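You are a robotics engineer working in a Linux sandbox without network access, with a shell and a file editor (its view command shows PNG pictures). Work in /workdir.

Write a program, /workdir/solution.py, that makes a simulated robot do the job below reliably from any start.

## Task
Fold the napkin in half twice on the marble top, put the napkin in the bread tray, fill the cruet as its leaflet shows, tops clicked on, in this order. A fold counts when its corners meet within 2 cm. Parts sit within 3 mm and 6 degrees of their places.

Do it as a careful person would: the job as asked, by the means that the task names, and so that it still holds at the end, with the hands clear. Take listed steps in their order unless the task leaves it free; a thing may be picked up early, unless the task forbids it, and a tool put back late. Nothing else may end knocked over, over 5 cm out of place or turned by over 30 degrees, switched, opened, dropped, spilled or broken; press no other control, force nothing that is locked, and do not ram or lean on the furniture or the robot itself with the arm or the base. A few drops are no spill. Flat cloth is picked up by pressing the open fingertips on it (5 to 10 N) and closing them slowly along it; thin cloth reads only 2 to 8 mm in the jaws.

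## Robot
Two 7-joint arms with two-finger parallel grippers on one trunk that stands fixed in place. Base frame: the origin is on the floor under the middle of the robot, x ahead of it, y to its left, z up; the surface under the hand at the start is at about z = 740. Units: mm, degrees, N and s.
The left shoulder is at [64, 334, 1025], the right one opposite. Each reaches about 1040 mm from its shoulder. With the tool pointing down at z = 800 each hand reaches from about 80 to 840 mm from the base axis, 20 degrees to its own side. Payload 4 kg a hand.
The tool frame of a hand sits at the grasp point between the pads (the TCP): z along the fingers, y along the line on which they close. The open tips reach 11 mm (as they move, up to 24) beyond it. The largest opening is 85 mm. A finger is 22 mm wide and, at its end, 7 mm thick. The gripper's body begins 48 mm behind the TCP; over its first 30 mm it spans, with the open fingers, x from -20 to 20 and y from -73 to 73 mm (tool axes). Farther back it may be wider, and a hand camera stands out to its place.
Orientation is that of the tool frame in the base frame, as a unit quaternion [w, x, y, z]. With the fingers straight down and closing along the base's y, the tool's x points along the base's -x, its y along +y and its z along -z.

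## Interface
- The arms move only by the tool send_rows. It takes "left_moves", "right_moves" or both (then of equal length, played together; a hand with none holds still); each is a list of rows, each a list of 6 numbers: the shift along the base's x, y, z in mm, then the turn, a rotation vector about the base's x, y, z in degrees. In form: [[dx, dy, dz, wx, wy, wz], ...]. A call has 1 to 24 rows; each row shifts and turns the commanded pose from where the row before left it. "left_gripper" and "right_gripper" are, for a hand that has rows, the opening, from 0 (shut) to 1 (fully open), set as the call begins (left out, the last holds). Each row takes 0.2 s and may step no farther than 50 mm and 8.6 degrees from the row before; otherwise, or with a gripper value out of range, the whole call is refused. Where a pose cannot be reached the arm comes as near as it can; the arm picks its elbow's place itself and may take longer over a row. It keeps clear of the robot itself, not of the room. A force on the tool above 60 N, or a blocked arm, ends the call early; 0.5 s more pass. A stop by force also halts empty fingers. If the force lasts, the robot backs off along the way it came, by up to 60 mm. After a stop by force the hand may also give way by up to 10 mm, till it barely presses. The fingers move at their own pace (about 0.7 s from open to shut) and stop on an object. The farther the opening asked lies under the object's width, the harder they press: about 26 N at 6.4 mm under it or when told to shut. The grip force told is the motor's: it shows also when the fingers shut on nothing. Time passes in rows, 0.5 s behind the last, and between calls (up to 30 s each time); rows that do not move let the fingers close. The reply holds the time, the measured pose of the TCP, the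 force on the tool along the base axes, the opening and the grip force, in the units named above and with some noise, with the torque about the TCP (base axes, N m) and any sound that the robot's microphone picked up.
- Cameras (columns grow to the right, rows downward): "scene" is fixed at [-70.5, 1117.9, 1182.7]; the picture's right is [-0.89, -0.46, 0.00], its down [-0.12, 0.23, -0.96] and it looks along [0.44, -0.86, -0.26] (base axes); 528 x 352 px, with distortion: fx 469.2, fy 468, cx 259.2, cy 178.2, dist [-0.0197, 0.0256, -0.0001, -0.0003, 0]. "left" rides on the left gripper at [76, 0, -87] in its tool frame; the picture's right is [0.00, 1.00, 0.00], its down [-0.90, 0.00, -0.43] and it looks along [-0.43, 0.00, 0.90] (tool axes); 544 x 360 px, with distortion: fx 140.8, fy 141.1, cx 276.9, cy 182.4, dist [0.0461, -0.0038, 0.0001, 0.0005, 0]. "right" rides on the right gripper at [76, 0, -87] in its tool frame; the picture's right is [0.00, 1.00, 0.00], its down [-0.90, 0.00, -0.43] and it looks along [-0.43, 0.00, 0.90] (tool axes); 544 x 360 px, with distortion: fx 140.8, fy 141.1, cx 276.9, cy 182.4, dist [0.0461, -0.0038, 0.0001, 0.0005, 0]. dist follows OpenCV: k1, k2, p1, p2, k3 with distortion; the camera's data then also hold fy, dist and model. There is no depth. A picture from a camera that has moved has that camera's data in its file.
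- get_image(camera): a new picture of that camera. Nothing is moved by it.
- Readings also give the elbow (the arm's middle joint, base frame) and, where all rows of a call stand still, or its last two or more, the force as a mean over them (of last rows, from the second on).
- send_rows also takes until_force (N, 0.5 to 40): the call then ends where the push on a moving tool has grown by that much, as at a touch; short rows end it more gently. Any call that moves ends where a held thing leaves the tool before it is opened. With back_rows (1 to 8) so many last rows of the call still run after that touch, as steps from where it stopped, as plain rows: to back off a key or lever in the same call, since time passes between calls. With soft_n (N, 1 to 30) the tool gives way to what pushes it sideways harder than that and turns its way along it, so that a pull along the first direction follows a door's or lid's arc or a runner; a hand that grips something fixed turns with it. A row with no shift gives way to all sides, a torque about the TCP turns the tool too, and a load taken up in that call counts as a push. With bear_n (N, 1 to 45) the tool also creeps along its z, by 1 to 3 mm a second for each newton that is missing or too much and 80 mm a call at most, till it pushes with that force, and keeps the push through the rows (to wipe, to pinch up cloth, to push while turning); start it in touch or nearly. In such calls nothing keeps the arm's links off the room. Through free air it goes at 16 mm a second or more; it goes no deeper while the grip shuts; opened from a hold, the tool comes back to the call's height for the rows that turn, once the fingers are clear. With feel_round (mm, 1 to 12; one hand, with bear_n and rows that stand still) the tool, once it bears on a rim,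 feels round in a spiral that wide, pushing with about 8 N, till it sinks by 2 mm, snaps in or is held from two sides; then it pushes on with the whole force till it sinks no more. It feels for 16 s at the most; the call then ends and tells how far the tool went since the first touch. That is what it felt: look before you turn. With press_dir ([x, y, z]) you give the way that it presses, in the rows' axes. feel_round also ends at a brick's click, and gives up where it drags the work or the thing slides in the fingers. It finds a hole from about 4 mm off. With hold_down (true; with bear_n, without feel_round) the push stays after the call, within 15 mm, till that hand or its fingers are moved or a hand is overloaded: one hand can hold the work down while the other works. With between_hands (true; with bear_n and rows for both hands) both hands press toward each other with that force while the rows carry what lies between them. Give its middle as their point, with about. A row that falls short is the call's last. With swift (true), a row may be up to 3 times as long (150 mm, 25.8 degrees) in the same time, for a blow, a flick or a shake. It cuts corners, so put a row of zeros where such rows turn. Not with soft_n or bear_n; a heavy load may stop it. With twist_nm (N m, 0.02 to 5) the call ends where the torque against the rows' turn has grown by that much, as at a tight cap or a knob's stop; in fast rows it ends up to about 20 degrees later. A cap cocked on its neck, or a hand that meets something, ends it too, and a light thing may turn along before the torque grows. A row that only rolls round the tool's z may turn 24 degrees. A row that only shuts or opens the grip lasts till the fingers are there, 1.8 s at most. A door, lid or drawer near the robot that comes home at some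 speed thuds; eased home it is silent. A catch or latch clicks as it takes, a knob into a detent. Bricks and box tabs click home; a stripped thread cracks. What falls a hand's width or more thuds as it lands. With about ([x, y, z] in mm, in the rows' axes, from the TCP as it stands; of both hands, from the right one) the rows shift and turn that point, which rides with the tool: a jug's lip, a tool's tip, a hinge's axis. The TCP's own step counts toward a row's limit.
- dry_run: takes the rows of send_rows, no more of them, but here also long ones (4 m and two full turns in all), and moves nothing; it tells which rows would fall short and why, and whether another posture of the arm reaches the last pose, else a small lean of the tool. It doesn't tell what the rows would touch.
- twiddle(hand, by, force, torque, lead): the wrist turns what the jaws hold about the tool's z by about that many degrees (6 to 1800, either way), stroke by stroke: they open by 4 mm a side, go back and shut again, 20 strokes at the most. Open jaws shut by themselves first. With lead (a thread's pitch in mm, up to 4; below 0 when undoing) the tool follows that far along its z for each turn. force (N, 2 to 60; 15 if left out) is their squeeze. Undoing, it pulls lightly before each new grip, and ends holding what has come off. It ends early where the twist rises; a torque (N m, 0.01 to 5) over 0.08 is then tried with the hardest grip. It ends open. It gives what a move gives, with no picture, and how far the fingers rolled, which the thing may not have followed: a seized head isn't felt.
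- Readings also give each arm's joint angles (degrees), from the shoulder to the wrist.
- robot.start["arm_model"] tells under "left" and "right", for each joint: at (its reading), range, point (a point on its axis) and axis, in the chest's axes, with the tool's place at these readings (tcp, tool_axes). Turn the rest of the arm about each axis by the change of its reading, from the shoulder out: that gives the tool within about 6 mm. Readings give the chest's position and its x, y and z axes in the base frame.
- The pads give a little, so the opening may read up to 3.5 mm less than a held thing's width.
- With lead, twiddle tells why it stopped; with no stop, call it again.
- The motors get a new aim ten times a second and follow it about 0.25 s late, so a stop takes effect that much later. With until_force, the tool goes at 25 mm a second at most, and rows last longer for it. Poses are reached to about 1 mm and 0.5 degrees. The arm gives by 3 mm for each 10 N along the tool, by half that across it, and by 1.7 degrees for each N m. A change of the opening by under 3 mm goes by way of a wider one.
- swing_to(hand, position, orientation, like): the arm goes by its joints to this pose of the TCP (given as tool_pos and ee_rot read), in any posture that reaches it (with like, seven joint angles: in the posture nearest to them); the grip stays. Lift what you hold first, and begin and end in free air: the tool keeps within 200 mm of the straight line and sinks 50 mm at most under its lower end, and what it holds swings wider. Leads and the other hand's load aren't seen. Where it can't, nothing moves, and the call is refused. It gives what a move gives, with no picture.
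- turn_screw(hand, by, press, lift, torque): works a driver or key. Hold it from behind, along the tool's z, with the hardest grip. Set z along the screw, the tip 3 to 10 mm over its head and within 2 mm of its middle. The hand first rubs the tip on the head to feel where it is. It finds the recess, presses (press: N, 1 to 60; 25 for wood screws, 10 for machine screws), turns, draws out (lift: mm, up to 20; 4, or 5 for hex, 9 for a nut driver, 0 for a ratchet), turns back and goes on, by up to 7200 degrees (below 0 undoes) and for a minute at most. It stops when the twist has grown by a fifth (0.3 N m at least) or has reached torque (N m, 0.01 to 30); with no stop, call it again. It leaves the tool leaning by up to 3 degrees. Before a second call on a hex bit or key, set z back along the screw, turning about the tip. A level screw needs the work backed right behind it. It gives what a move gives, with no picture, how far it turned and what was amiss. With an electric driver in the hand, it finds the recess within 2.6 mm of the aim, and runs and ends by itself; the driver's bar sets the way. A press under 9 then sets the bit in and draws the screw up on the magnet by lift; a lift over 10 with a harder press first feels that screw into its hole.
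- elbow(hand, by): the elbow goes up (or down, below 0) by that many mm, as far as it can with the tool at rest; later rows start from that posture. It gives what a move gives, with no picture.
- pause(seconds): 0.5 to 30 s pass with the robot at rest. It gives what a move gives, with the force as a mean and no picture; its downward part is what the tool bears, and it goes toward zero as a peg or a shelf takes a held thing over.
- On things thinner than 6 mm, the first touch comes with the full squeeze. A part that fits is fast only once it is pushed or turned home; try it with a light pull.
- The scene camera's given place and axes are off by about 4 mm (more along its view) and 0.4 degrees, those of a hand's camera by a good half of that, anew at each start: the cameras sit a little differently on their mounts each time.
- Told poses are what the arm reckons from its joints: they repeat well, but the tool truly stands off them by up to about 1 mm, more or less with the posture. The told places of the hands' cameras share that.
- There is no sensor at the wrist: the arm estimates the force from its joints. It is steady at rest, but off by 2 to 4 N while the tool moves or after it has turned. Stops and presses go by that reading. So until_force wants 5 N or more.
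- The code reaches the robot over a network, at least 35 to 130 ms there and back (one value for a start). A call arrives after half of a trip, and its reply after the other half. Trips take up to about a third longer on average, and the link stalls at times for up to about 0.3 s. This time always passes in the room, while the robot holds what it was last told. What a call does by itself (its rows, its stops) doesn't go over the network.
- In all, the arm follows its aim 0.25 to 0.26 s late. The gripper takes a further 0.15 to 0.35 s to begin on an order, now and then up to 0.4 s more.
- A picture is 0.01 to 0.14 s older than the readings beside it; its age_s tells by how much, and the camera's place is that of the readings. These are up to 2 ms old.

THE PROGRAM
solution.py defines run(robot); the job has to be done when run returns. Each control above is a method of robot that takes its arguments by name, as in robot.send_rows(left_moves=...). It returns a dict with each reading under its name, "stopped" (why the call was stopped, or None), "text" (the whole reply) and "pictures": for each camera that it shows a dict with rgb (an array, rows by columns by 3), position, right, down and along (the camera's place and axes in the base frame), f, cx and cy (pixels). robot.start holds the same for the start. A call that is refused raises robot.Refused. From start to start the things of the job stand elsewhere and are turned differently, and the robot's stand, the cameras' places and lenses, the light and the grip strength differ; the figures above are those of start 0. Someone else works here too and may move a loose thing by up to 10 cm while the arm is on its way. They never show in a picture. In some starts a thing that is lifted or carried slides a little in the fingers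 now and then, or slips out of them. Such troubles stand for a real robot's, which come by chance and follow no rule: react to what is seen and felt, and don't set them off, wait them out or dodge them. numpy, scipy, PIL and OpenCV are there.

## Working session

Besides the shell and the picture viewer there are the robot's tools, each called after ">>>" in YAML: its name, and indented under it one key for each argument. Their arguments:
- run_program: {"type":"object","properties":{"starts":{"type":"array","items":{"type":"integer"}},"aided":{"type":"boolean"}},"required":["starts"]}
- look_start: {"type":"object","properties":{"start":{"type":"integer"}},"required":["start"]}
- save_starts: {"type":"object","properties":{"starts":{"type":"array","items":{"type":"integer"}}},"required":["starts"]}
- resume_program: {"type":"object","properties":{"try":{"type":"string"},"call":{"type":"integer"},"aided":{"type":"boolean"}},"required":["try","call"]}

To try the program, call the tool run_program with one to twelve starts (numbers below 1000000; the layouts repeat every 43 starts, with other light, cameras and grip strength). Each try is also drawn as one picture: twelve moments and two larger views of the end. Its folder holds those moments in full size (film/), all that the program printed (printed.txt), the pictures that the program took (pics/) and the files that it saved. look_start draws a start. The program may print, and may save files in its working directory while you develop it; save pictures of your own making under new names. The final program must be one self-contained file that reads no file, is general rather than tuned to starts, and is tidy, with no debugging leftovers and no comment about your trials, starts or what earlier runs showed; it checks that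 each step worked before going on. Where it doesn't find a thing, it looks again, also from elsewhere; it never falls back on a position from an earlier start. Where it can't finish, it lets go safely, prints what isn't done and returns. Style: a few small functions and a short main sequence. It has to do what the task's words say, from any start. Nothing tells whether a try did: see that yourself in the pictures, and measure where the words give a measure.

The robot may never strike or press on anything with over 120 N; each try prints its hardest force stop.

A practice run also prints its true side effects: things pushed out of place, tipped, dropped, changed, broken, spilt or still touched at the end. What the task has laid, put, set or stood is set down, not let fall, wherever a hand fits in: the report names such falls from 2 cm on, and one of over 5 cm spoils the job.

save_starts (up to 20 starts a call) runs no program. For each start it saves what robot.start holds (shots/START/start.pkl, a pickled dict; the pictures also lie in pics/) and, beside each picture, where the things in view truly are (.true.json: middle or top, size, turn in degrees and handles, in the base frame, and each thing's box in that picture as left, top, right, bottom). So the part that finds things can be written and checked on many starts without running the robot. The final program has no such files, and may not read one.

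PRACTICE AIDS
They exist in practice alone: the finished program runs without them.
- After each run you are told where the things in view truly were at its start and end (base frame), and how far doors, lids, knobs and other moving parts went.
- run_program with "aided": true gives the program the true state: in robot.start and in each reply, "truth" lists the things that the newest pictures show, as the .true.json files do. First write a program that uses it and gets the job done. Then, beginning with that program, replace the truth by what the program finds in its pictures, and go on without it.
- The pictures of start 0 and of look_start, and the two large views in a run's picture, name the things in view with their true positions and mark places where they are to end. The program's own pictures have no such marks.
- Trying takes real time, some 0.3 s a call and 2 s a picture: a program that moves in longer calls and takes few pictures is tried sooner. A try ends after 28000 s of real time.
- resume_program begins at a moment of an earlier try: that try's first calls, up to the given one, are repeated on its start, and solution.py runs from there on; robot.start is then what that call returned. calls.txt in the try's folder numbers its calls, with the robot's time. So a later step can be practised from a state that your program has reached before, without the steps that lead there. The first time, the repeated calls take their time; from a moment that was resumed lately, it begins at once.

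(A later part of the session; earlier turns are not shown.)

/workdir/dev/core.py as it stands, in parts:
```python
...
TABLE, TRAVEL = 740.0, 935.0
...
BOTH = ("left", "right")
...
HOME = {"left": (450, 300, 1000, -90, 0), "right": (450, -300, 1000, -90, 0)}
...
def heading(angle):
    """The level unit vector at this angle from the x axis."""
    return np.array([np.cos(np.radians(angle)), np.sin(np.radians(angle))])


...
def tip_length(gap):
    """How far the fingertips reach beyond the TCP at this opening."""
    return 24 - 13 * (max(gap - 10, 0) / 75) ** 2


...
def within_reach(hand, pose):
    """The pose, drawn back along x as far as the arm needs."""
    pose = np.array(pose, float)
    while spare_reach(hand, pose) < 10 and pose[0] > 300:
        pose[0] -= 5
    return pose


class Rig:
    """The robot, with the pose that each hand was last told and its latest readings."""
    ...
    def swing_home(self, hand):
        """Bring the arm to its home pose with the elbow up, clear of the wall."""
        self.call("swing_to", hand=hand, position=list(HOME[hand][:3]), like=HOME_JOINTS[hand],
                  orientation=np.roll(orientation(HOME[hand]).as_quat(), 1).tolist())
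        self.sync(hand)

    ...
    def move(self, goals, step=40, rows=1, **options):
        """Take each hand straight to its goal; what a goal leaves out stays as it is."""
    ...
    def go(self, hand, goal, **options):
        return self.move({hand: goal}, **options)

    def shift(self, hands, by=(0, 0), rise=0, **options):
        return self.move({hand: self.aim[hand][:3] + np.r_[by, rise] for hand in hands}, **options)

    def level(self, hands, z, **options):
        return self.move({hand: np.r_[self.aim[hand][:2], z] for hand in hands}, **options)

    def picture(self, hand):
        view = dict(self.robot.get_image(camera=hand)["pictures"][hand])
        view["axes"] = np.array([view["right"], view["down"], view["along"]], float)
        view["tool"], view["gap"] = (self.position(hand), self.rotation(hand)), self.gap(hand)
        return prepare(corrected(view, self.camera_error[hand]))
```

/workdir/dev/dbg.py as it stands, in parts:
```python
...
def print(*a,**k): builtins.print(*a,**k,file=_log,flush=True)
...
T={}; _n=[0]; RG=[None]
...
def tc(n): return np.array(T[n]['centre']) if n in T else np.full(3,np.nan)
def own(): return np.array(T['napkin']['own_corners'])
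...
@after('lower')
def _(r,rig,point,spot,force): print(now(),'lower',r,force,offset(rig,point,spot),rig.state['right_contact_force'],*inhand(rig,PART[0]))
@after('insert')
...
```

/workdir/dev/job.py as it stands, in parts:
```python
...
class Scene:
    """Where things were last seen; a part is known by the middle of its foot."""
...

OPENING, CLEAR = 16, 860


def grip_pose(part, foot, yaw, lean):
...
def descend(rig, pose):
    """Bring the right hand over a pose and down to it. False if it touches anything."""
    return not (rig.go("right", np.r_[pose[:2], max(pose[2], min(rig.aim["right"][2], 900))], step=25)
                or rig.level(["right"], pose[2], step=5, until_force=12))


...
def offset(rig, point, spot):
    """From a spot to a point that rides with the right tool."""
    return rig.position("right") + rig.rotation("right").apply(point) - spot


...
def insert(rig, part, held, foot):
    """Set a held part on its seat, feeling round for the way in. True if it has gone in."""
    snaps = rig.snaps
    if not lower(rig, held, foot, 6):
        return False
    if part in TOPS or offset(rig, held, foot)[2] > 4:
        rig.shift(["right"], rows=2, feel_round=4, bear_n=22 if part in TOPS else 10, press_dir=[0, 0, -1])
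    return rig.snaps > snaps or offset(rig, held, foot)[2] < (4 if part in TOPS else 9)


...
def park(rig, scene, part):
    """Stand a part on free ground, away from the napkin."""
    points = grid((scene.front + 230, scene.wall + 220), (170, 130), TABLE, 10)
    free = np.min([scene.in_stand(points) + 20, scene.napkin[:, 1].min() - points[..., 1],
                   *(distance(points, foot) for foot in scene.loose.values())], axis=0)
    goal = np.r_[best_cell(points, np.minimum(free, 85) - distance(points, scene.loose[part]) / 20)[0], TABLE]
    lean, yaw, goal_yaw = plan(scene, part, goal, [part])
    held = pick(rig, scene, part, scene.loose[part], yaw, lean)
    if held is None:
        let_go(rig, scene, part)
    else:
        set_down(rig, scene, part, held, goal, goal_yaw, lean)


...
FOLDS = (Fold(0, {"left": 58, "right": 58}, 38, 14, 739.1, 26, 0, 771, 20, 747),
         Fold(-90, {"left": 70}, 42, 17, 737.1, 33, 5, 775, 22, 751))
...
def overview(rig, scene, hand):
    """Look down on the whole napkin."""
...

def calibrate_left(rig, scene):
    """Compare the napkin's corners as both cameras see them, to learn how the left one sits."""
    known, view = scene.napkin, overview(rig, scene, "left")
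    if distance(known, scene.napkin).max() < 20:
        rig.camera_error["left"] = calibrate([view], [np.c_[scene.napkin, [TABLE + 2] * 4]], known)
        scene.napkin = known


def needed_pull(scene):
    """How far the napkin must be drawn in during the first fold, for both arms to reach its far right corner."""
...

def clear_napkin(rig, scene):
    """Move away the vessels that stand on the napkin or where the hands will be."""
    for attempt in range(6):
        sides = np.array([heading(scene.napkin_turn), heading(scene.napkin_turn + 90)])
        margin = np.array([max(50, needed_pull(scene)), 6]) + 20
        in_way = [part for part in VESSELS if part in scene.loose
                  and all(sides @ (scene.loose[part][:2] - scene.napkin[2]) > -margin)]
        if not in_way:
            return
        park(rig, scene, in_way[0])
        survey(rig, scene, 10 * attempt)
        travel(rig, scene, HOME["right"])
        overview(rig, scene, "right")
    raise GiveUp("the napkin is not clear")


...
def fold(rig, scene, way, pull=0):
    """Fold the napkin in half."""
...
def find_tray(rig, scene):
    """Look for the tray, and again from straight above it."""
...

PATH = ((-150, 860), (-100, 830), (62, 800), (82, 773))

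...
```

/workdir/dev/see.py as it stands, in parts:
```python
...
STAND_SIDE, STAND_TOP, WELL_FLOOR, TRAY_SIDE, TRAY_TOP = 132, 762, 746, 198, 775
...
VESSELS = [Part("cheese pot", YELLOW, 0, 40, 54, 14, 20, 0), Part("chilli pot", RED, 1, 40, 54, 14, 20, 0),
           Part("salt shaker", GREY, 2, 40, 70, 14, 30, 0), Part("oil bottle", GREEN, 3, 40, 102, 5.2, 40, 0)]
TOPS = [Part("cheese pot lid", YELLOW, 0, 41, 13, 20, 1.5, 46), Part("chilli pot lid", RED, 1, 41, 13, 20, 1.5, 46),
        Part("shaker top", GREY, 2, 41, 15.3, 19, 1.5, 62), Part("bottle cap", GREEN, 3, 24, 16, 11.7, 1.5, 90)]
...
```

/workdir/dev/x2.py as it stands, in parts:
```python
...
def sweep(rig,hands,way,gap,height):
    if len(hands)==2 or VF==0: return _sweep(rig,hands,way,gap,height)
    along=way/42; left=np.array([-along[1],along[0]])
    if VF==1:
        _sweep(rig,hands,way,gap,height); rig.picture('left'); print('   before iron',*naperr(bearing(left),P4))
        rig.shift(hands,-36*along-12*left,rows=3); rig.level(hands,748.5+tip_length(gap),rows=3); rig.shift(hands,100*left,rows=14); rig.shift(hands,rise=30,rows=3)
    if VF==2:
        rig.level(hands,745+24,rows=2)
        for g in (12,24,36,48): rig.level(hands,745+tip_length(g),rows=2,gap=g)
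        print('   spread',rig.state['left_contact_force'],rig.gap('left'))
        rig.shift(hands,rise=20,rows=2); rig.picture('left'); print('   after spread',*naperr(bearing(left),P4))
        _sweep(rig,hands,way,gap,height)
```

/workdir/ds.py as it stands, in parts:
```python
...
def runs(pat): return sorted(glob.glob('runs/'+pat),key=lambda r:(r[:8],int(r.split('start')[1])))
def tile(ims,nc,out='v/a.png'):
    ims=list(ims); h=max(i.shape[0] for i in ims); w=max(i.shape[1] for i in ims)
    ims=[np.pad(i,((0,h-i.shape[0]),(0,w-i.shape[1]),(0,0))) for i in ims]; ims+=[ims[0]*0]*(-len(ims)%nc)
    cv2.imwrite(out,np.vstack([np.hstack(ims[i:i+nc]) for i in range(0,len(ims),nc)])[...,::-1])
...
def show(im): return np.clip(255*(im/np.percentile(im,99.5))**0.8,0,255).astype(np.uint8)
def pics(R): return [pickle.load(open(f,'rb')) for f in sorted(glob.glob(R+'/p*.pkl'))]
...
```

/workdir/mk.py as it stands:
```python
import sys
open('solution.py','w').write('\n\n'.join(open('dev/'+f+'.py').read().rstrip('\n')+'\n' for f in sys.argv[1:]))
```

View /workdir/v/a.png

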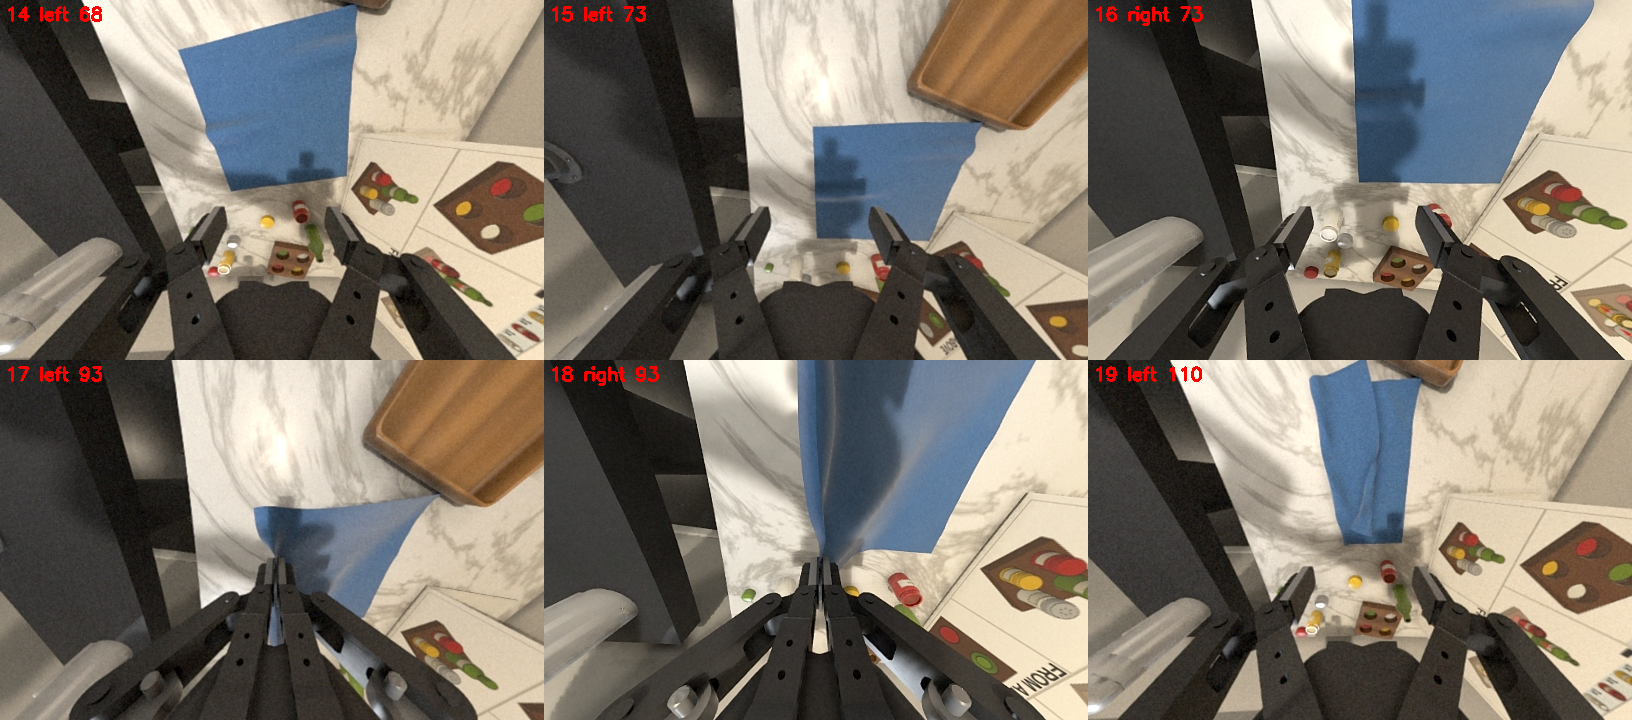

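```bash
cd /workdir; cp dev/job.py dev/job2.py; python3 - <<'E'
s=open('dev/job.py').read()
def rep(a,b):
    global s
    assert s.count(a)==1,(s.count(a),a); s=s.replace(a,b)
rep("min(rig.aim[\"right\"][2], 900))], step=25)","min(rig.aim[\"right\"][2], CLEAR))], step=25)")
rep('''    if part in TOPS or offset(rig, held, foot)[2] > 4:
''','''    centre = rig.aim["right"][:2].copy()
    for aside in SEARCH:
        if offset(rig, held, foot)[2] < 9:
            break
        rig.shift(["right"], rise=4)
        rig.go("right", centre + aside)
        rig.shift(["right"], rise=-22, step=2.3, until_force=6)
    if part in TOPS or offset(rig, held, foot)[2] > 4:
''')
rep("OPENING, CLEAR = 16, 860\n","""OPENING, CLEAR = 16, 860
SEARCH = [1.5 * heading(angle) for angle in range(0, 360, 60)] + [2.8 * heading(angle) for angle in range(0, 360, 30)]
""")
rep('''        sides = np.array([heading(scene.napkin_turn), heading(scene.napkin_turn + 90)])
        margin = np.array([max(50, needed_pull(scene)), 6]) + 20
        in_way = [part for part in VESSELS if part in scene.loose
                  and all(sides @ (scene.loose[part][:2] - scene.napkin[2]) > -margin)]
''','''        in_way = [part for part in VESSELS if part in scene.loose and hinders(scene, scene.loose[part])]
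''')
rep('''def clear_napkin(rig, scene):''','''def hinders(scene, foot):
    """Whether a vessel stands where the napkin or a hand will be during the folds."""
    ahead, left = (heading(scene.napkin_turn + side) @ (foot[:2] - scene.napkin[2]) for side in (0, 90))
    pull = needed_pull(scene)
    return ahead > -max(70, pull + 20) and left > -26 or abs(ahead - 155 + pull) < 65 and left > -85


def clear_napkin(rig, scene):''')
rep("np.minimum(free, 85)","np.minimum(free, 100)")
rep('''PATH = (''','''def make_room(rig, scene):
    """Slide the tray a little aside if a finger wouldn't get between it and the napkin."""
    middle, turn = find_tray(rig, scene)
    ahead, left = heading(scene.napkin_turn), heading(scene.napkin_turn + 90)
    rim = middle + TRAY_SIDE / 2 * np.array([heading(turn + side) + share * heading(turn + side + 90)
                                             for side in range(0, 360, 90) for share in np.linspace(-1, 1, 21)])
    beside = rim[abs((rim - scene.napkin.mean(0)) @ ahead) < 170]
    lack = 22 - np.min((beside - scene.napkin[0]) @ left, initial=100)
    if lack > 4:
        way = scene.napkin_turn + 90 + (turn - scene.napkin_turn + 45) % 90 - 45
        slide = min(lack / (heading(way) @ left), 30)
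        print('push', lack, slide, way, tc('bread tray'), T['tray']['yaw'], own())
        rig.go("left", np.r_[middle + 45 * heading(way), 860, way - 180, 0], gap=50)
        rig.level(["left"], 757 + tip_length(50), step=10, until_force=12)
        rig.shift(["left"], (TRAY_WALL - 45 + slide) * heading(way), step=5)
        rig.shift(["left"], -10 * heading(way), rise=10)
        rig.level(["left"], TRAVEL)
        find_tray(rig, scene)
        print('pushed', tc('bread tray'), T['tray']['yaw'], own())


TRAY_WALL = 78
PATH = (''')
rep('''        calibrate_left(rig, scene)
''','''        calibrate_left(rig, scene)
        make_room(rig, scene)
        overview(rig, scene, "left")
''')
open('dev/job.py','w').write(s)
E
cat > dev/x3.py <<'E'
def run(robot):
    rig = Rig(robot)
    try:
        for hand in BOTH:
            rig.swing_home(hand)
        scene = Scene(rig)
        overview(rig, scene, "left")
        make_room(rig, scene)
        overview(rig, scene, "left")
        rig.go("left", (rig.aim["left"][0], scene.napkin[1, 1]))
        for way, pull in zip(FOLDS, (needed_pull(scene), 0)):
            fold(rig, scene, way, pull)
            rig.go("right", HOME["right"])
            overview(rig, scene, "left")
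    except GiveUp as reason:
        print("Not done:", reason)
E
python3 mk.py core see job dbg x3
```

```text
(no output)
```

>>> run_program:
  starts: [11,7,25,16]
  aided: true

```text
start 11: the program ran to its end; ended at 138 s after 71 calls; force stops 0; side effects: none; picture: runs/027_start11/film.png
truly, at the start (base frame, mm): napkin middle [590.0, 31.0, 741.0], its own corners [[420.0, 146.0, 741.0], [468.0, -133.0, 741.0], [762.0, -90.0, 741.0], [714.0, 194.0, 745.0]], 99% lying open; marble top top [643.0, -15.0, 740.0], turned -90.0 degrees; tray top [675.0, 303.0, 745.0], turned -101.0 degrees; cruet stand middle [631.0, -387.0, 751.0], turned -13.0 degrees; oil bottle middle [690.0, -260.0, 791.0], turned -57.0 degrees; salt shaker middle [422.0, -225.0, 775.0], turned 70.0 degrees; chilli pot middle [650.0, -178.0, 767.0], turned 164.0 degrees; cheese pot middle [430.0, -368.0, 767.0], turned -114.0 degrees; bottle cap middle [344.0, -261.0, 748.0], turned 121.0 degrees; shaker top middle [455.0, -304.0, 749.0], turned 90.0 degrees; chilli pot lid middle [368.0, -448.0, 747.0], turned 22.0 degrees; cheese pot lid middle [561.0, -230.0, 747.0], turned 157.0 degrees; bread tray middle [675.0, 303.0, 757.0], turned -101.0 degrees
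truly, at the end (base frame, mm): napkin middle [593.0, 37.0, 750.0], its own corners [[608.0, -40.0, 741.0], [570.0, -10.0, 743.0], [661.0, -84.0, 741.0], [686.0, 178.0, 751.0]], 36% lying open; marble top top [643.0, -15.0, 740.0], turned -90.0 degrees; tray top [653.0, 315.0, 745.0], turned -112.0 degrees; cruet stand middle [631.0, -387.0, 751.0], turned -13.0 degrees; oil bottle middle [690.0, -260.0, 791.0], turned -57.0 degrees; salt shaker middle [422.0, -225.0, 775.0], turned 70.0 degrees; chilli pot middle [650.0, -178.0, 767.0], turned 164.0 degrees; cheese pot middle [430.0, -368.0, 767.0], turned -114.0 degrees; bottle cap middle [344.0, -261.0, 748.0], turned 121.0 degrees; shaker top middle [455.0, -304.0, 749.0], turned 90.0 degrees; chilli pot lid middle [368.0, -448.0, 747.0], turned 22.0 degrees; cheese pot lid middle [561.0, -230.0, 747.0], turned 157.0 degrees; cruet leaflet middle [859.0, -200.0, 873.0], turned -91.0 degrees; bread tray middle [653.0, 315.0, 757.0], turned -112.0 degrees
truly, parts that move: mailer right inner wall turns from 90 (shut) to 0 (open) degrees: 0 at the start, 0 to 0 on the way, 0 at the end

start 7: the program ran to its end; ended at 123 s after 68 calls; force stops 0; side effects: none; picture: runs/027_start7/film.png
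truly, at the start (base frame, mm): napkin middle [508.0, -53.0, 741.0], its own corners [[350.0, 79.0, 741.0], [369.0, -204.0, 741.0], [667.0, -191.0, 741.0], [645.0, 104.0, 741.0]], 99% lying open; marble top top [593.0, -115.0, 740.0], turned -90.0 degrees; tray top [506.0, 230.0, 745.0], turned -119.0 degrees; cruet stand middle [559.0, -343.0, 751.0], turned -94.0 degrees; oil bottle middle [457.0, -517.0, 791.0], turned 46.0 degrees; salt shaker middle [420.0, -353.0, 775.0], turned -30.0 degrees; chilli pot middle [323.0, -352.0, 767.0], turned -125.0 degrees; cheese pot middle [593.0, -490.0, 767.0], turned -147.0 degrees; bottle cap middle [352.0, -414.0, 748.0], turned 175.0 degrees; shaker top middle [315.0, -238.0, 749.0], turned 22.0 degrees; chilli pot lid middle [363.0, -487.0, 747.0], turned -3.0 degrees; cheese pot lid middle [413.0, -426.0, 747.0], turned -86.0 degrees; bread tray middle [506.0, 230.0, 757.0], turned -119.0 degrees; cruet leaflet middle [807.0, -314.0, 873.0], turned -91.0 degrees
truly, at the end (base frame, mm): napkin middle [495.0, -56.0, 743.0], its own corners [[576.0, -118.0, 747.0], [569.0, -119.0, 742.0], [571.0, -120.0, 741.0], [575.0, -114.0, 748.0]], 27% lying open; marble top top [593.0, -115.0, 740.0], turned -90.0 degrees; cruet stand middle [559.0, -343.0, 751.0], turned -94.0 degrees; oil bottle middle [457.0, -517.0, 791.0], turned 46.0 degrees; salt shaker middle [420.0, -353.0, 775.0], turned -30.0 degrees; chilli pot middle [323.0, -352.0, 767.0], turned -125.0 degrees; cheese pot middle [593.0, -490.0, 767.0], turned -147.0 degrees; bottle cap middle [352.0, -414.0, 748.0], turned 175.0 degrees; shaker top middle [315.0, -238.0, 749.0], turned 22.0 degrees; chilli pot lid middle [363.0, -487.0, 747.0], turned -3.0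 degrees; cheese pot lid middle [413.0, -426.0, 747.0], turned -86.0 degrees; cruet leaflet middle [807.0, -314.0, 873.0], turned -91.0 degrees; bread tray middle [517.0, 248.0, 757.0], turned -118.0 degrees
truly, parts that move: mailer right inner wall turns from 90 (shut) to 0 (open) degrees: 0 at the start, 0 to 0 on the way, 0 at the end

start 25: the program ran to its end; ended at 125 s after 68 calls; force stops 0; side effects: none; picture: runs/027_start25/film.png
truly, at the start (base frame, mm): napkin middle [526.0, 34.0, 741.0], its own corners [[363.0, 159.0, 741.0], [393.0, -123.0, 741.0], [690.0, -99.0, 741.0], [657.0, 197.0, 741.0]], 100% lying open; marble top top [593.0, -15.0, 740.0], turned -90.0 degrees; tray top [432.0, 290.0, 745.0], turned -95.0 degrees; cruet stand middle [563.0, -304.0, 751.0], turned -172.0 degrees; oil bottle middle [312.0, -350.0, 791.0], turned 135.0 degrees; salt shaker middle [441.0, -273.0, 775.0], turned 31.0 degrees; chilli pot middle [447.0, -193.0, 767.0], turned 170.0 degrees; cheese pot middle [438.0, -390.0, 767.0], turned -135.0 degrees; bottle cap middle [288.0, -442.0, 748.0], turned -141.0 degrees; shaker top middle [566.0, -185.0, 749.0], turned 160.0 degrees; chilli pot lid middle [313.0, -104.0, 747.0], turned 7.0 degrees; cheese pot lid middle [361.0, -428.0, 747.0], turned 77.0 degrees; bread tray middle [432.0, 290.0, 757.0], turned -95.0 degrees
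truly, at the end (base frame, mm): napkin middle [512.0, 33.0, 744.0], its own corners [[594.0, -28.0, 743.0], [591.0, -22.0, 742.0], [592.0, -24.0, 741.0], [596.0, -21.0, 747.0]], 27% lying open; marble top top [593.0, -15.0, 740.0], turned -90.0 degrees; tray top [432.0, 307.0, 745.0], turned -96.0 degrees; cruet stand middle [563.0, -304.0, 751.0], turned -172.0 degrees; oil bottle middle [312.0, -350.0, 791.0], turned 135.0 degrees; salt shaker middle [441.0, -273.0, 775.0], turned 31.0 degrees; chilli pot middle [447.0, -193.0, 767.0], turned 170.0 degrees; cheese pot middle [438.0, -390.0, 767.0], turned -135.0 degrees; bottle cap middle [288.0, -442.0, 748.0], turned -141.0 degrees; shaker top middle [566.0, -185.0, 749.0], turned 160.0 degrees; chilli pot lid middle [313.0, -104.0, 747.0], turned 7.0 degrees; cheese pot lid middle [361.0, -428.0, 747.0], turned 77.0 degrees; cruet leaflet middle [826.0, -167.0, 873.0], turned -89.0 degrees; bread tray middle [432.0, 307.0, 757.0], turned -96.0 degrees
truly, parts that move: mailer right inner wall turns from 90 (shut) to 0 (open) degrees: 0 at the start, 0 to 0 on the way, 0 at the end

start 16: the program ran to its end; ended at 125 s after 68 calls; force stops 0; side effects: none; picture: runs/027_start16/film.png
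truly, at the start (base frame, mm): napkin middle [540.0, 40.0, 741.0], its own corners [[378.0, 167.0, 741.0], [406.0, -115.0, 741.0], [703.0, -93.0, 741.0], [675.0, 195.0, 741.0]], 99% lying open; marble top top [643.0, -15.0, 740.0], turned -90.0 degrees; tray top [610.0, 327.0, 745.0], turned -119.0 degrees; cruet stand middle [649.0, -233.0, 751.0], turned 125.0 degrees; oil bottle middle [509.0, -340.0, 791.0], turned 13.0 degrees; salt shaker middle [717.0, -451.0, 775.0], turned 43.0 degrees; chilli pot middle [441.0, -367.0, 767.0], turned -79.0 degrees; cheese pot middle [362.0, -353.0, 767.0], turned -81.0 degrees; bottle cap middle [732.0, -377.0, 748.0], turned 52.0 degrees; shaker top middle [381.0, -187.0, 749.0], turned 22.0 degrees; chilli pot lid middle [508.0, -276.0, 747.0], turned 173.0 degrees; cheese pot lid middle [461.0, -433.0, 747.0], turned -9.0 degrees; bread tray middle [610.0, 327.0, 757.0], turned -119.0 degrees
truly, at the end (base frame, mm): napkin middle [526.0, 39.0, 743.0], its own corners [[608.0, -20.0, 745.0], [602.0, -19.0, 742.0], [606.0, -20.0, 741.0], [611.0, -13.0, 745.0]], 27% lying open; marble top top [643.0, -15.0, 740.0], turned -90.0 degrees; tray top [618.0, 342.0, 745.0], turned -120.0 degrees; cruet stand middle [649.0, -233.0, 751.0], turned 125.0 degrees; oil bottle middle [509.0, -340.0, 791.0], turned 13.0 degrees; salt shaker middle [717.0, -451.0, 775.0], turned 43.0 degrees; chilli pot middle [441.0, -367.0, 767.0], turned -79.0 degrees; cheese pot middle [362.0, -353.0, 767.0], turned -81.0 degrees; bottle cap middle [732.0, -377.0, 748.0], turned 52.0 degrees; shaker top middle [381.0, -187.0, 749.0], turned 22.0 degrees; chilli pot lid middle [508.0, -276.0, 747.0], turned 173.0 degrees; cheese pot lid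 middle [461.0, -433.0, 747.0], turned -9.0 degrees; cruet leaflet middle [879.0, -200.0, 873.0], turned -90.0 degrees; bread tray middle [618.0, 342.0, 757.0], turned -120.0 degrees
truly, parts that move: mailer right inner wall turns from 90 (shut) to 0 (open) degrees: 0 at the start, 0 to 0 on the way, 0 at the end
```

```bash
cd /workdir; for s in 11 7 25 16; do echo == $s; cat runs/027_start$s/log.txt | tr '\n' ' ' | sed 's/ \([ 0-9]\{3\} p[0-9]\)/\n\1/g; s/pushed/\npushed/; s/push /\npush /' | grep -v overview | cut -c1-240; done; awk '$1>60 && $1<100' runs/027_start11/trace.txt | cut -c1-150
```

```text
== 11
 31 p05 tray [0. 1.] 1.0 
push 31.201350721345833 30 80.0 [675. 303. 757.] -101.0 [[ 420.  146.  741.]  [ 468. -133.  741.]  [ 762.  -90.  741.]  [ 714.  194.  745.]]
 48 p07 tray [-1.  2.] 0.0 
pushed [680. 328. 757.] -100.0 [[ 429.  167.  741.]  [ 481. -123.  741.]  [ 767.  -76.  741.]  [ 722.  220.  745.]]
 74 p10 pinch True [2.5, 2.1]
 90 p12 FOLD pull 20 [[-76, 45, 11], [-116, 82, 5]] max 141 760.0 0.56
118 p14 pinch True [1.5]
131 p15 FOLD pull 0 [[-92, 73, 2], [-54, 43, 0], [21, 262, 10]] max 263 784.0 0.36
== 7
 33 p05 tray [1.5 2. ] 1.0 
push 21.234135428277327 24.914704546831164 62.0 [506. 230. 757.] -119.0 [[ 350.   79.  741.]  [ 369. -204.  741.]  [ 667. -191.  741.]  [ 645.  104.  741.]]
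 49 p07 tray [0.5 2. ] 0.0 
pushed [517. 248. 757.] -118.0 [[ 350.   79.  741.]  [ 369. -204.  741.]  [ 667. -191.  741.]  [ 646.  105.  741.]]
 70 p10 pinch True [2.0, 2.0]
 83 p12 FOLD pull 0 [[1, -3, 0], [-2, 1, 4]] max 4 752.0 0.51
106 p14 pinch True [5.3]
119 p15 FOLD pull 0 [[-2, 1, 1], [5, 2, 6], [4, 6, 7]] max 10 757.0 0.27
== 25
 26 p05 tray [-3.5  0. ] -1.0 
push 22.548979043882536 23.046573013987764 84.0 [432. 290. 757.] -95.0 [[ 363.  159.  741.]  [ 393. -123.  741.]  [ 690.  -99.  741.]  [ 657.  197.  741.]]
 44 p07 tray [-1.5  0. ] 0.0 
pushed [432. 306. 757.] -96.0 [[ 363.  159.  741.]  [ 393. -123.  741.]  [ 690.  -99.  741.]  [ 657.  197.  741.]]
 68 p10 pinch True [2.0, 2.0]
 82 p12 FOLD pull 0 [[3, -3, 0], [-1, 2, 3]] max 4 752.0 0.52
106 p14 pinch True [3.5]
120 p15 FOLD pull 0 [[-1, 2, 1], [1, -4, 2], [4, 2, 6]] max 8 758.0 0.27
== 16
 24 p05 tray [-4.5  3. ] -1.0 
push 18.346356403203487 22.182247321016018 60.0 [610. 327. 757.] -119.0 [[ 378.  167.  741.]  [ 406. -115.  741.]  [ 703.  -93.  741.]  [ 675.  195.  741.]]
 40 p07 tray [-4.5  2. ] 0.0 
pushed [618. 342. 757.] -120.0 [[ 378.  167.  741.]  [ 406. -115.  741.]  [ 703.  -93.  741.]  [ 673.  202.  741.]]
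 69 p10 pinch True [2.1, 2.4]
 83 p12 FOLD pull 0 [[2, -3, 0], [-3, -1, 4]] max 5 752.0 0.51
107 p14 pinch True [4.9]
120 p15 FOLD pull 0 [[-4, 1, 1], [2, 0, 4], [6, 6, 4]] max 11 759.0 0.27
60.5 send_ r 2 {} [482.3 -59.9 789.6] [-81.   0.] F [-2.1 -0.3 -3.9] E [ 319 -197 1328] J [28 44 -6 93  6 43 60] g 38.4 
62.1 send_ r 5 {'until_force': 12} [482.5 -59.4 768.9] [-81.   0.] F [-0.3  0.6  1.4] E [ 329 -191 1316] J [28 46 -6 93  7 40 60] g 38.4 
63.4 send_ r 3 {'left_gripper': 0.4470588235294118, 'right_gripper': 0.4470588235294118} [482.9 -59.2 763.5] [-81.   0.] F [-1.6  0.6  6.4] E [ 331 -1
65.0 send_ r 2 {'left_gripper': 0.29803921568627456, 'right_gripper': 0.29803921568627456} [483.4 -58.8 765. ] [-81.   0.] F [0.1 2.7 4.2] E [ 329 -18
66.6 send_ r 2 {'left_gripper': 0.14901960784313728, 'right_gripper': 0.14901960784313728} [483.3 -58.8 765.4] [-81.   0.] F [0.9 1.2 5.2] E [ 330 -19
72.6 send_ r 3 {'left_gripper': 0.0, 'right_gripper': 0.0} [482.7 -59.  765.1] [-81.   0.] F [0.1 0.9 3.4] E [ 329 -190 1315] J [28 46 -6 94  7 39 60]
73.7 send_ r 2 {} [482.7 -59.  765.1] [-81.   0.] F [0.4 0.8 3. ] E [ 329 -190 1315] J [28 46 -6 94  7 39 60] g 2.1 
74.9 send_ r 3 {} [482.2 -63.6 783.9] [-81.   0.] F [-0.7  4.1 -0.9] E [ 321 -196 1326] J [28 44 -6 94  6 42 62] g 2.1 
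77.1 send_ r 8 {} [481.8 -63.2 893.8] [-81.   0.] F [-0.4  5.   1.7] E [ 274 -226 1371] J [27 34 -8 88  5 57 62] g 2.1 
78.1 send_ r 2 {} [462.8 -65.7 894.7] [-81.   0.] F [-0.3  5.1  0.1] E [ 261 -231 1380] J [27 32 -8 92  5 55 61] g 2.1 
82.2 send_ r 16 {} [534.5   4.7 773.2] [-81.   0.] F [2.  5.3 1.8] E [ 347 -157 1277] J [31 53 -6 75  5 51 60] g 2.1 
84.7 send_ r 3 {'left_gripper': 0.23529411764705882, 'right_gripper': 0.23529411764705882} [534.8   5.3 773.5] [-81.   0.] F [-0.7  0.9  0.3] E [ 348 
85.7 send_ r 2 {} [534.4   1.  770.5] [-81.   0.] F [-0.9  2.   0.1] E [ 349 -157 1277] J [31 53 -5 75  6 51 60] g 19.9 
88.1 send_ r 8 {} [575.5   7.1 770.6] [-81.   0.] F [-1.7  1.   1.5] E [ 368 -156 1250] J [30 57 -6 65  6 57 62] g 19.9 
89.3 send_ r 3 {} [575.7   7.2 801.7] [-81.   0.] F [-0.4  0.5  1.3] E [ 361 -162 1266] J [30 55 -6 64  6 60 62] g 19.9 
90.5 send_ r 3 {} [575.6   7.  900.4] [-81.   0.] F [-1.1 -0.6 -0.3] E [ 337 -175 1301] J [29 49 -7 58  5 73 62] g 19.9 
93.6 send_ r 9 {} [ 450.9 -298.3 1000.3] [-90.   0.] F [-2.2 -0.3  0.2] E [ 163 -333 1432] J [ 1 14 -3 98  0 67 84] g 19.9 
96.2 send_ l 6 {'left_gripper': 1.0} [597.1  -9.4 981.1] [-90.   0.] F [ 0.9  0.5 -1.7] E [ 335  166 1297] J [  31   49   -1   41    1   88 -122] g 84
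99.6 send_ l 13 {} [598.7 193.  935.7] [-180.9    0. ] F [-1.4 -0.3  0.2] E [ 330  325 1346] J [  2  40 -22  71  15  70 -23] g 84.7 
```

```bash
cd /workdir; python3 - <<'E'
s=open('dev/job.py').read()
a=s.index('def make_room'); b=s.index('TRAY_WALL = 78')
s=s[:a]+'''def make_room(rig, scene):
    """If a finger wouldn't get between the tray and the napkin, hold the napkin down and slide the tray off a little."""
    middle, turn = find_tray(rig, scene)
    ahead, left = heading(scene.napkin_turn), heading(scene.napkin_turn + 90)
    rim = middle + TRAY_SIDE / 2 * np.array([heading(turn + side) + share * heading(turn + side + 90)
                                             for side in range(0, 360, 90) for share in np.linspace(-1, 1, 21)])
    along, gaps = (rim - scene.napkin.mean(0)) @ ahead, (rim - scene.napkin[0]) @ left
    nearest = np.argmin(gaps + 1000 * (abs(along) > 160))
    if gaps[nearest] > 16 or abs(along[nearest]) > 160:
        return
    way = scene.napkin_turn + 90 + (turn - scene.napkin_turn + 45) % 90 - 45
    slide = min((20 - gaps[nearest]) / (heading(way) @ left), 27)
    print('push', gaps[nearest], slide, way, tc('bread tray'), T['tray']['yaw'], own())
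    hold = scene.napkin.mean(0) + np.clip(along[nearest], -100, 100) * ahead - 20 * left
    rig.move({"left": np.r_[middle + 45 * heading(way), 860, way - 180, 0],
              "right": within_reach("right", np.r_[hold, 860, scene.napkin_turn - 90, 0])}, gap=50)
    rig.level(BOTH, 768 + tip_length(50))
    rig.level(BOTH, 757 + tip_length(50), step=5, until_force=12)
    rig.level(["right"], 735 + tip_length(50), step=5)
    rig.shift(["left"], (TRAY_WALL - 45 + slide) * heading(way), step=4)
    rig.shift(["left"], -10 * heading(way), rise=10)
    rig.level(BOTH, TRAVEL)
    rig.go("right", HOME["right"])
    find_tray(rig, scene)
    print('pushed', tc('bread tray'), T['tray']['yaw'], own())


'''+s[b:].replace('TRAY_WALL = 78','TRAY_WALL = 83')
open('dev/job.py','w').write(s)
E
python3 mk.py core see job dbg x3
cat > lg.sh <<'E'
for d in $(python3 -c "from ds import *; print(*runs('$1_*'))"); do echo == $d; cat $d/log.txt | tr '\n' ' ' | sed 's/ \([ 0-9]\{3\} p[0-9]\)/\n\1/g; s/pushed/\npushed/; s/push /\npush /; s/  #/\n  #/g; s/Not done/\nNot done/' | grep -E "$2" | cut -c1-${3:-200}; done
E
```

```text
(no output)
```

>>> run_program:
  starts: [11,39]
  aided: true

```text
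start 11: the program ran to its end; ended at 140 s after 74 calls; force stops 0; side effects: none; picture: runs/028_start11/film.png
truly, at the start (base frame, mm): napkin middle [590.0, 31.0, 741.0], its own corners [[420.0, 146.0, 741.0], [468.0, -133.0, 741.0], [762.0, -90.0, 741.0], [714.0, 194.0, 745.0]], 99% lying open; marble top top [643.0, -15.0, 740.0], turned -90.0 degrees; tray top [675.0, 303.0, 745.0], turned -101.0 degrees; cruet stand middle [631.0, -387.0, 751.0], turned -13.0 degrees; oil bottle middle [690.0, -260.0, 791.0], turned -57.0 degrees; salt shaker middle [422.0, -225.0, 775.0], turned 70.0 degrees; chilli pot middle [650.0, -178.0, 767.0], turned 164.0 degrees; cheese pot middle [430.0, -368.0, 767.0], turned -114.0 degrees; bottle cap middle [344.0, -261.0, 748.0], turned 121.0 degrees; shaker top middle [455.0, -304.0, 749.0], turned 90.0 degrees; chilli pot lid middle [368.0, -448.0, 747.0], turned 22.0 degrees; cheese pot lid middle [561.0, -230.0, 747.0], turned 157.0 degrees; bread tray middle [675.0, 303.0, 757.0], turned -101.0 degrees
truly, at the end (base frame, mm): napkin middle [607.0, 35.0, 749.0], its own corners [[626.0, -64.0, 742.0], [579.0, -17.0, 742.0], [690.0, -76.0, 741.0], [675.0, 203.0, 745.0]], 35% lying open; marble top top [643.0, -15.0, 740.0], turned -90.0 degrees; tray top [657.0, 318.0, 745.0], turned -112.0 degrees; cruet stand middle [631.0, -387.0, 751.0], turned -13.0 degrees; oil bottle middle [690.0, -260.0, 791.0], turned -57.0 degrees; salt shaker middle [422.0, -225.0, 775.0], turned 70.0 degrees; chilli pot middle [650.0, -178.0, 767.0], turned 164.0 degrees; cheese pot middle [430.0, -368.0, 767.0], turned -114.0 degrees; bottle cap middle [344.0, -261.0, 748.0], turned 121.0 degrees;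 shaker top middle [455.0, -304.0, 749.0], turned 90.0 degrees; chilli pot lid middle [368.0, -448.0, 747.0], turned 22.0 degrees; cheese pot lid middle [561.0, -230.0, 747.0], turned 157.0 degrees; cruet leaflet middle [859.0, -200.0, 873.0], turned -91.0 degrees; bread tray middle [657.0, 318.0, 757.0], turned -112.0 degrees
truly, parts that move: mailer right inner wall turns from 90 (shut) to 0 (open) degrees: 0 at the start, 0 to 0 on the way, 0 at the end

start 39: the program ran to its end; ended at 125 s after 71 calls; force stops 0; side effects: none; picture: runs/028_start39/film.png
truly, at the start (base frame, mm): napkin middle [550.0, -16.0, 741.0], its own corners [[378.0, 98.0, 741.0], [429.0, -181.0, 741.0], [723.0, -136.0, 741.0], [672.0, 152.0, 741.0]], 99% lying open; marble top top [643.0, -65.0, 740.0], turned -90.0 degrees; tray top [668.0, 252.0, 745.0], turned -93.0 degrees; cruet stand middle [676.0, -280.0, 751.0], turned -68.0 degrees; oil bottle middle [498.0, -418.0, 791.0], turned 162.0 degrees; salt shaker middle [428.0, -482.0, 775.0], turned 113.0 degrees; chilli pot middle [669.0, -433.0, 767.0], turned -141.0 degrees; cheese pot middle [501.0, -341.0, 767.0], turned 105.0 degrees; bottle cap middle [378.0, -172.0, 748.0], turned -124.0 degrees; shaker top middle [443.0, -237.0, 749.0], turned 33.0 degrees; chilli pot lid middle [359.0, -312.0, 747.0], turned 121.0 degrees; cheese pot lid middle [541.0, -248.0, 747.0], turned 60.0 degrees; bread tray middle [668.0, 252.0, 757.0], turned -93.0 degrees
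truly, at the end (base frame, mm): napkin middle [545.0, -36.0, 743.0], its own corners [[631.0, -90.0, 743.0], [625.0, -90.0, 742.0], [627.0, -89.0, 741.0], [613.0, -92.0, 749.0]], 26% lying open; marble top top [643.0, -65.0, 740.0], turned -90.0 degrees; tray top [668.0, 276.0, 745.0], turned -94.0 degrees; cruet stand middle [676.0, -280.0, 751.0], turned -68.0 degrees; oil bottle middle [498.0, -418.0, 791.0], turned 162.0 degrees; salt shaker middle [428.0, -482.0, 775.0], turned 113.0 degrees; chilli pot middle [669.0, -433.0, 767.0], turned -141.0 degrees; cheese pot middle [501.0, -341.0, 767.0], turned 105.0 degrees; bottle cap middle [378.0, -172.0, 748.0], turned -124.0 degrees; shaker top middle [443.0, -237.0, 749.0], turned 33.0 degrees; chilli pot lid middle [359.0, -312.0, 747.0], turned 121.0 degrees; cheese pot lid middle [541.0, -248.0, 747.0], turned 60.0 degrees; cruet leaflet middle [879.0, -250.0, 873.0], turned -90.0 degrees; bread tray middle [668.0, 276.0, 757.0], turned -94.0 degrees
truly, parts that move: mailer right inner wall turns from 90 (shut) to 0 (open) degrees: 0 at the start, 0 to 0 on the way, 0 at the end; mailer right lid wing turns from 90 (shut) to 0 (open) degrees: 0 at the start, 0 to 0 on the way, 0 at the end
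```

```bash
cd /workdir; bash lg.sh 028 'push|FOLD|#|pinch'; awk '$1>30 && $1<52' runs/028_start11/trace.txt | cut -c1-150
```

```text
== runs/028_start11
push -6.46458732940469 27 80.0 [675. 303. 757.] -101.0 [[ 420.  146.  741.]  [ 468. -133.  741.]  [ 762.  -90.  741.]  [ 714.  194.  745.]]
pushed [675. 327. 757.] -104.0 [[ 429.  163.  741.]  [ 476. -131.  741.]  [ 767.  -73.  741.]  [ 709.  217.  745.]]
 80 p10 pinch True [2.1, 2.5]
 96 p12 FOLD pull 10 [[-73, 36, -4], [-125, 48, 2]] max 133 759.0 0.55
121 p14 pinch True [2.1]
134 p15 FOLD pull 0 [[-104, 70, 1], [-62, 19, 1], [15, 279, 4]] max 279 774.0 0.35
== runs/028_start39
push 1.57742052081455 18.94284195488991 86.0 [668. 252. 757.] -93.0 [[ 378.   98.  741.]  [ 429. -181.  741.]  [ 723. -136.  741.]  [ 672.  152.  741.]]
pushed [668. 276. 757.] -94.0 [[ 378.   98.  741.]  [ 429. -181.  741.]  [ 723. -136.  741.]  [ 669.  156.  741.]]
 69 p10 pinch True [2.0, 2.4]
 83 p12 FOLD pull 0 [[3, -2, 7], [-3, 1, 4]] max 7 753.0 0.51
108 p14 pinch True [4.0]
121 p15 FOLD pull 0 [[-2, -1, 1], [4, -2, 2], [-14, -1, 8]] max 19 760.0 0.26
32.1 send_ l 3 {'left_gripper': 1.0} [ 672.2  236.6 1000.8] [-90.   0.] F [ 0.7  0.4 -1.3] E [ 362  290 1315] J [  8  46   0  44   0  89 -98] g 85.1 
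36.0 send_ r 11 {'left_gripper': 0.5882352941176471, 'right_gripper': 0.5882352941176471} [658.1  30.6 859.7] [-80.9   0. ] F [-2.9  0.8 -2. ] E [ 397
37.1 send_ r 2 {} [658.3  29.7 789.2] [-80.9   0. ] F [-3.2  1.2 -2.1] E [ 403 -137 1173] J [29 69 -4 34  4 76 66] g 50.4 
38.3 send_ r 3 {'until_force': 12} [657.8  30.2 777.7] [-80.9   0. ] F [ 1.4 -0.3  0.2] E [ 406 -137 1167] J [29 70 -4 35  4 75 66] g 50.4 
39.9 send_ r 5 {} [658.6  30.4 762. ] [-80.9   0. ] F [ 1.1 -1.   8.8] E [ 407 -136 1161] J [29 71 -4 35  4 73 66] g 50.4 
43.9 send_ l 17 {} [693.8 412.6 778. ] [-100.    0.] F [-1.6 -4.2  1. ] E [ 418  393 1237] J [ -9  59  -3  58   3  61 -74] g 50.4 
44.9 send_ l 1 {} [692.1 404.1 787.9] [-100.    0.] F [ 0.2 -0.3  0.1] E [ 413  387 1245] J [ -8  58  -3  59   3  61 -75] g 50.4 
46.5 send_ r 5 {} [657.6  30.4 935.2] [-80.9   0. ] F [-0.5  0.3  0.1] E [ 399 -136 1182] J [ 30  68  -4  10   4 101  67] g 50.0 
50.4 send_ r 10 {} [ 451.8 -298.9 1000.5] [-90.   0.] F [ 0.8 -0.3  2. ] E [ 165 -331 1432] J [ 2 14 -2 98  1 67 84] g 50.4 
```

```bash
cd /workdir; cat > dev/x4.py <<'E'
def run(robot):
    rig = Rig(robot)
    for hand in BOTH:
        rig.swing_home(hand)
    def rep(n): rig.picture('left'); print(n, tc('bread tray'), T['tray']['yaw'], own().ravel(), rig.state['left_contact_force'], rig.state['right_contact_force'])
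    rig.go('left',(715,215,860,-270,0),gap=85); rig.go('left',(715,215,810,-270,0)); rep('a')
    rig.go('left',(690,195,810,-270,0)); rep('b')
    rig.level(['left'],900)
    way=80; middle=np.array([675,303.])
    rig.move({"left": np.r_[middle + 45 * heading(way), 860, way - 180, 0], "right": np.r_[670,30, 860, -81, 0]}, gap=50)
    rig.level(BOTH, 757 + tip_length(50), step=10)
    rig.level(["right"], 742 + tip_length(50), step=5)
    rig.shift(['right'],rows=4,bear_n=30,hold_down=True); rep('held')
    rig.shift(["left"], 30 * heading(way), step=4); rep('c')
    for i in range(8):
        rig.shift(["left"], 5 * heading(way), step=2); rep('d')
    rig.level(BOTH, TRAVEL); rep('e')
E
python3 mk.py core see job dbg x4
```

```text
(no output)
```

>>> run_program:
  starts: [11]
  aided: true

```text
start 11: the program ran to its end; ended at 63 s after 35 calls; force stops 0; side effects: none; picture: runs/029_start11/film.png
truly, at the start (base frame, mm): napkin middle [590.0, 31.0, 741.0], its own corners [[420.0, 146.0, 741.0], [468.0, -133.0, 741.0], [762.0, -90.0, 741.0], [714.0, 194.0, 745.0]], 99% lying open; marble top top [643.0, -15.0, 740.0], turned -90.0 degrees; tray top [675.0, 303.0, 745.0], turned -101.0 degrees; cruet stand middle [631.0, -387.0, 751.0], turned -13.0 degrees; oil bottle middle [690.0, -260.0, 791.0], turned -57.0 degrees; salt shaker middle [422.0, -225.0, 775.0], turned 70.0 degrees; chilli pot middle [650.0, -178.0, 767.0], turned 164.0 degrees; cheese pot middle [430.0, -368.0, 767.0], turned -114.0 degrees; bottle cap middle [344.0, -261.0, 748.0], turned 121.0 degrees; shaker top middle [455.0, -304.0, 749.0], turned 90.0 degrees; chilli pot lid middle [368.0, -448.0, 747.0], turned 22.0 degrees; cheese pot lid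 middle [561.0, -230.0, 747.0], turned 157.0 degrees; bread tray middle [675.0, 303.0, 757.0], turned -101.0 degrees
truly, at the end (base frame, mm): napkin middle [609.0, 50.0, 741.0], its own corners [[443.0, 165.0, 741.0], [506.0, -127.0, 741.0], [768.0, -48.0, 741.0], [713.0, 222.0, 741.0]], 90% lying open; marble top top [643.0, -15.0, 740.0], turned -90.0 degrees; tray top [678.0, 341.0, 745.0], turned -106.0 degrees; cruet stand middle [631.0, -387.0, 751.0], turned -13.0 degrees; oil bottle middle [690.0, -260.0, 791.0], turned -57.0 degrees; salt shaker middle [422.0, -225.0, 775.0], turned 70.0 degrees; chilli pot middle [650.0, -178.0, 767.0], turned 164.0 degrees; cheese pot middle [430.0, -368.0, 767.0], turned -114.0 degrees; bottle cap middle [344.0, -261.0, 748.0], turned 121.0 degrees; shaker top middle [455.0, -304.0, 749.0], turned 90.0 degrees; chilli pot lid middle [368.0, -448.0, 747.0], turned 22.0 degrees; cheese pot lid middle [561.0, -230.0, 747.0], turned 157.0 degrees; bread tray middle [678.0, 341.0, 757.0], turned -106.0 degrees; label feeder middle [641.0, 548.0, 777.0], turned -90.0 degrees; label middle [588.0, 548.0, 816.0], turned -90.0 degrees; cruet leaflet middle [859.0, -200.0, 873.0], turned -91.0 degrees
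truly, parts that move: mailer right inner wall turns from 90 (shut) to 0 (open) degrees: 0 at the start, 0 to 0 on the way, 0 at the end
```

```bash
cd /workdir; cat runs/029_start11/log.txt; python3 - <<'E'
from ds import *
L=pics('runs/029_start11')
tile([cv2.resize(show(L[k][0]['rgb'])[40:260,130:420],None,fx=2.6,fy=2.6,interpolation=cv2.INTER_CUBIC) for k in (0,1)],2)
E
```

```text
a [675. 303. 757.] -101.0 [ 420.  146.  741.  468. -133.  741.  762.  -90.  741.  714.  194.  745.] [-0.6, 1.7, 0.5] [-3.7, 1.8, -2.1]
b [675. 303. 757.] -101.0 [ 420.  146.  741.  468. -133.  741.  762.  -90.  741.  714.  194.  745.] [0.3, 0.9, -2.3] [-3.1, 0.7, -2.2]
held [675. 303. 757.] -101.0 [ 420.  146.  741.  470. -133.  741.  764.  -89.  741.  714.  194.  745.] [-0.5, 0.6, -4.9] [-6.7, -4.8, 23.1]
c [675. 303. 757.] -101.0 [ 420.  146.  741.  471. -133.  741.  764.  -89.  741.  714.  194.  745.] [2.0, 0.8, -2.0] [-8.4, -4.3, 27.9]
d [675. 303. 757.] -101.0 [ 420.  146.  741.  471. -133.  741.  764.  -89.  741.  714.  194.  745.] [-0.2, -1.8, -2.8] [-8.7, -4.8, 28.5]
d [675. 303. 757.] -101.0 [ 420.  146.  741.  471. -133.  741.  764.  -89.  741.  715.  194.  745.] [0.2, 0.0, -2.0] [-9.0, -4.7, 28.7]
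d [676. 308. 757.] -100.0 [ 423.  151.  741.  471. -133.  741.  764.  -89.  741.  717.  200.  745.] [1.4, -1.1, -2.6] [-9.4, -4.2, 28.8]
d [677. 312. 757.] -100.0 [ 425.  156.  741.  471. -133.  741.  764.  -89.  741.  718.  204.  745.] [0.4, -1.1, -3.5] [-9.2, -3.6, 29.3]
d [678. 317. 757.] -100.0 [ 426.  158.  741.  472. -132.  741.  766.  -87.  741.  719.  209.  745.] [0.3, 0.3, -3.1] [-9.5, -3.7, 29.3]
d [679. 322. 757.] -100.0 [ 430.  161.  741.  474. -131.  741.  767.  -82.  741.  719.  213.  745.] [-0.2, -1.6, -1.1] [-9.2, -3.4, 28.7]
d [679. 327. 757.] -101.0 [ 434.  165.  741.  476. -128.  741.  767.  -77.  741.  719.  218.  745.] [-0.7, -3.2, -1.9] [-7.0, -2.0, 28.5]
d [677. 332. 757.] -103.0 [ 451.  163.  741.  503. -128.  741.  768.  -56.  741.  711.  221.  745.] [-0.3, -5.4, -1.4] [-0.1, 5.5, 8.6]
  #STOP 62.6 in row 4 (right hand): the held thing left the tool; the commanded pose is now the measured one [661.4, 23.1, 766.2]
e [678. 341. 757.] -106.0 [ 443.  165.  741.  506. -127.  741.  768.  -48.  741.  713.  222.  741.] [-1.4, 1.2, -11.2] [-3.1, -0.5, -7.5]
```

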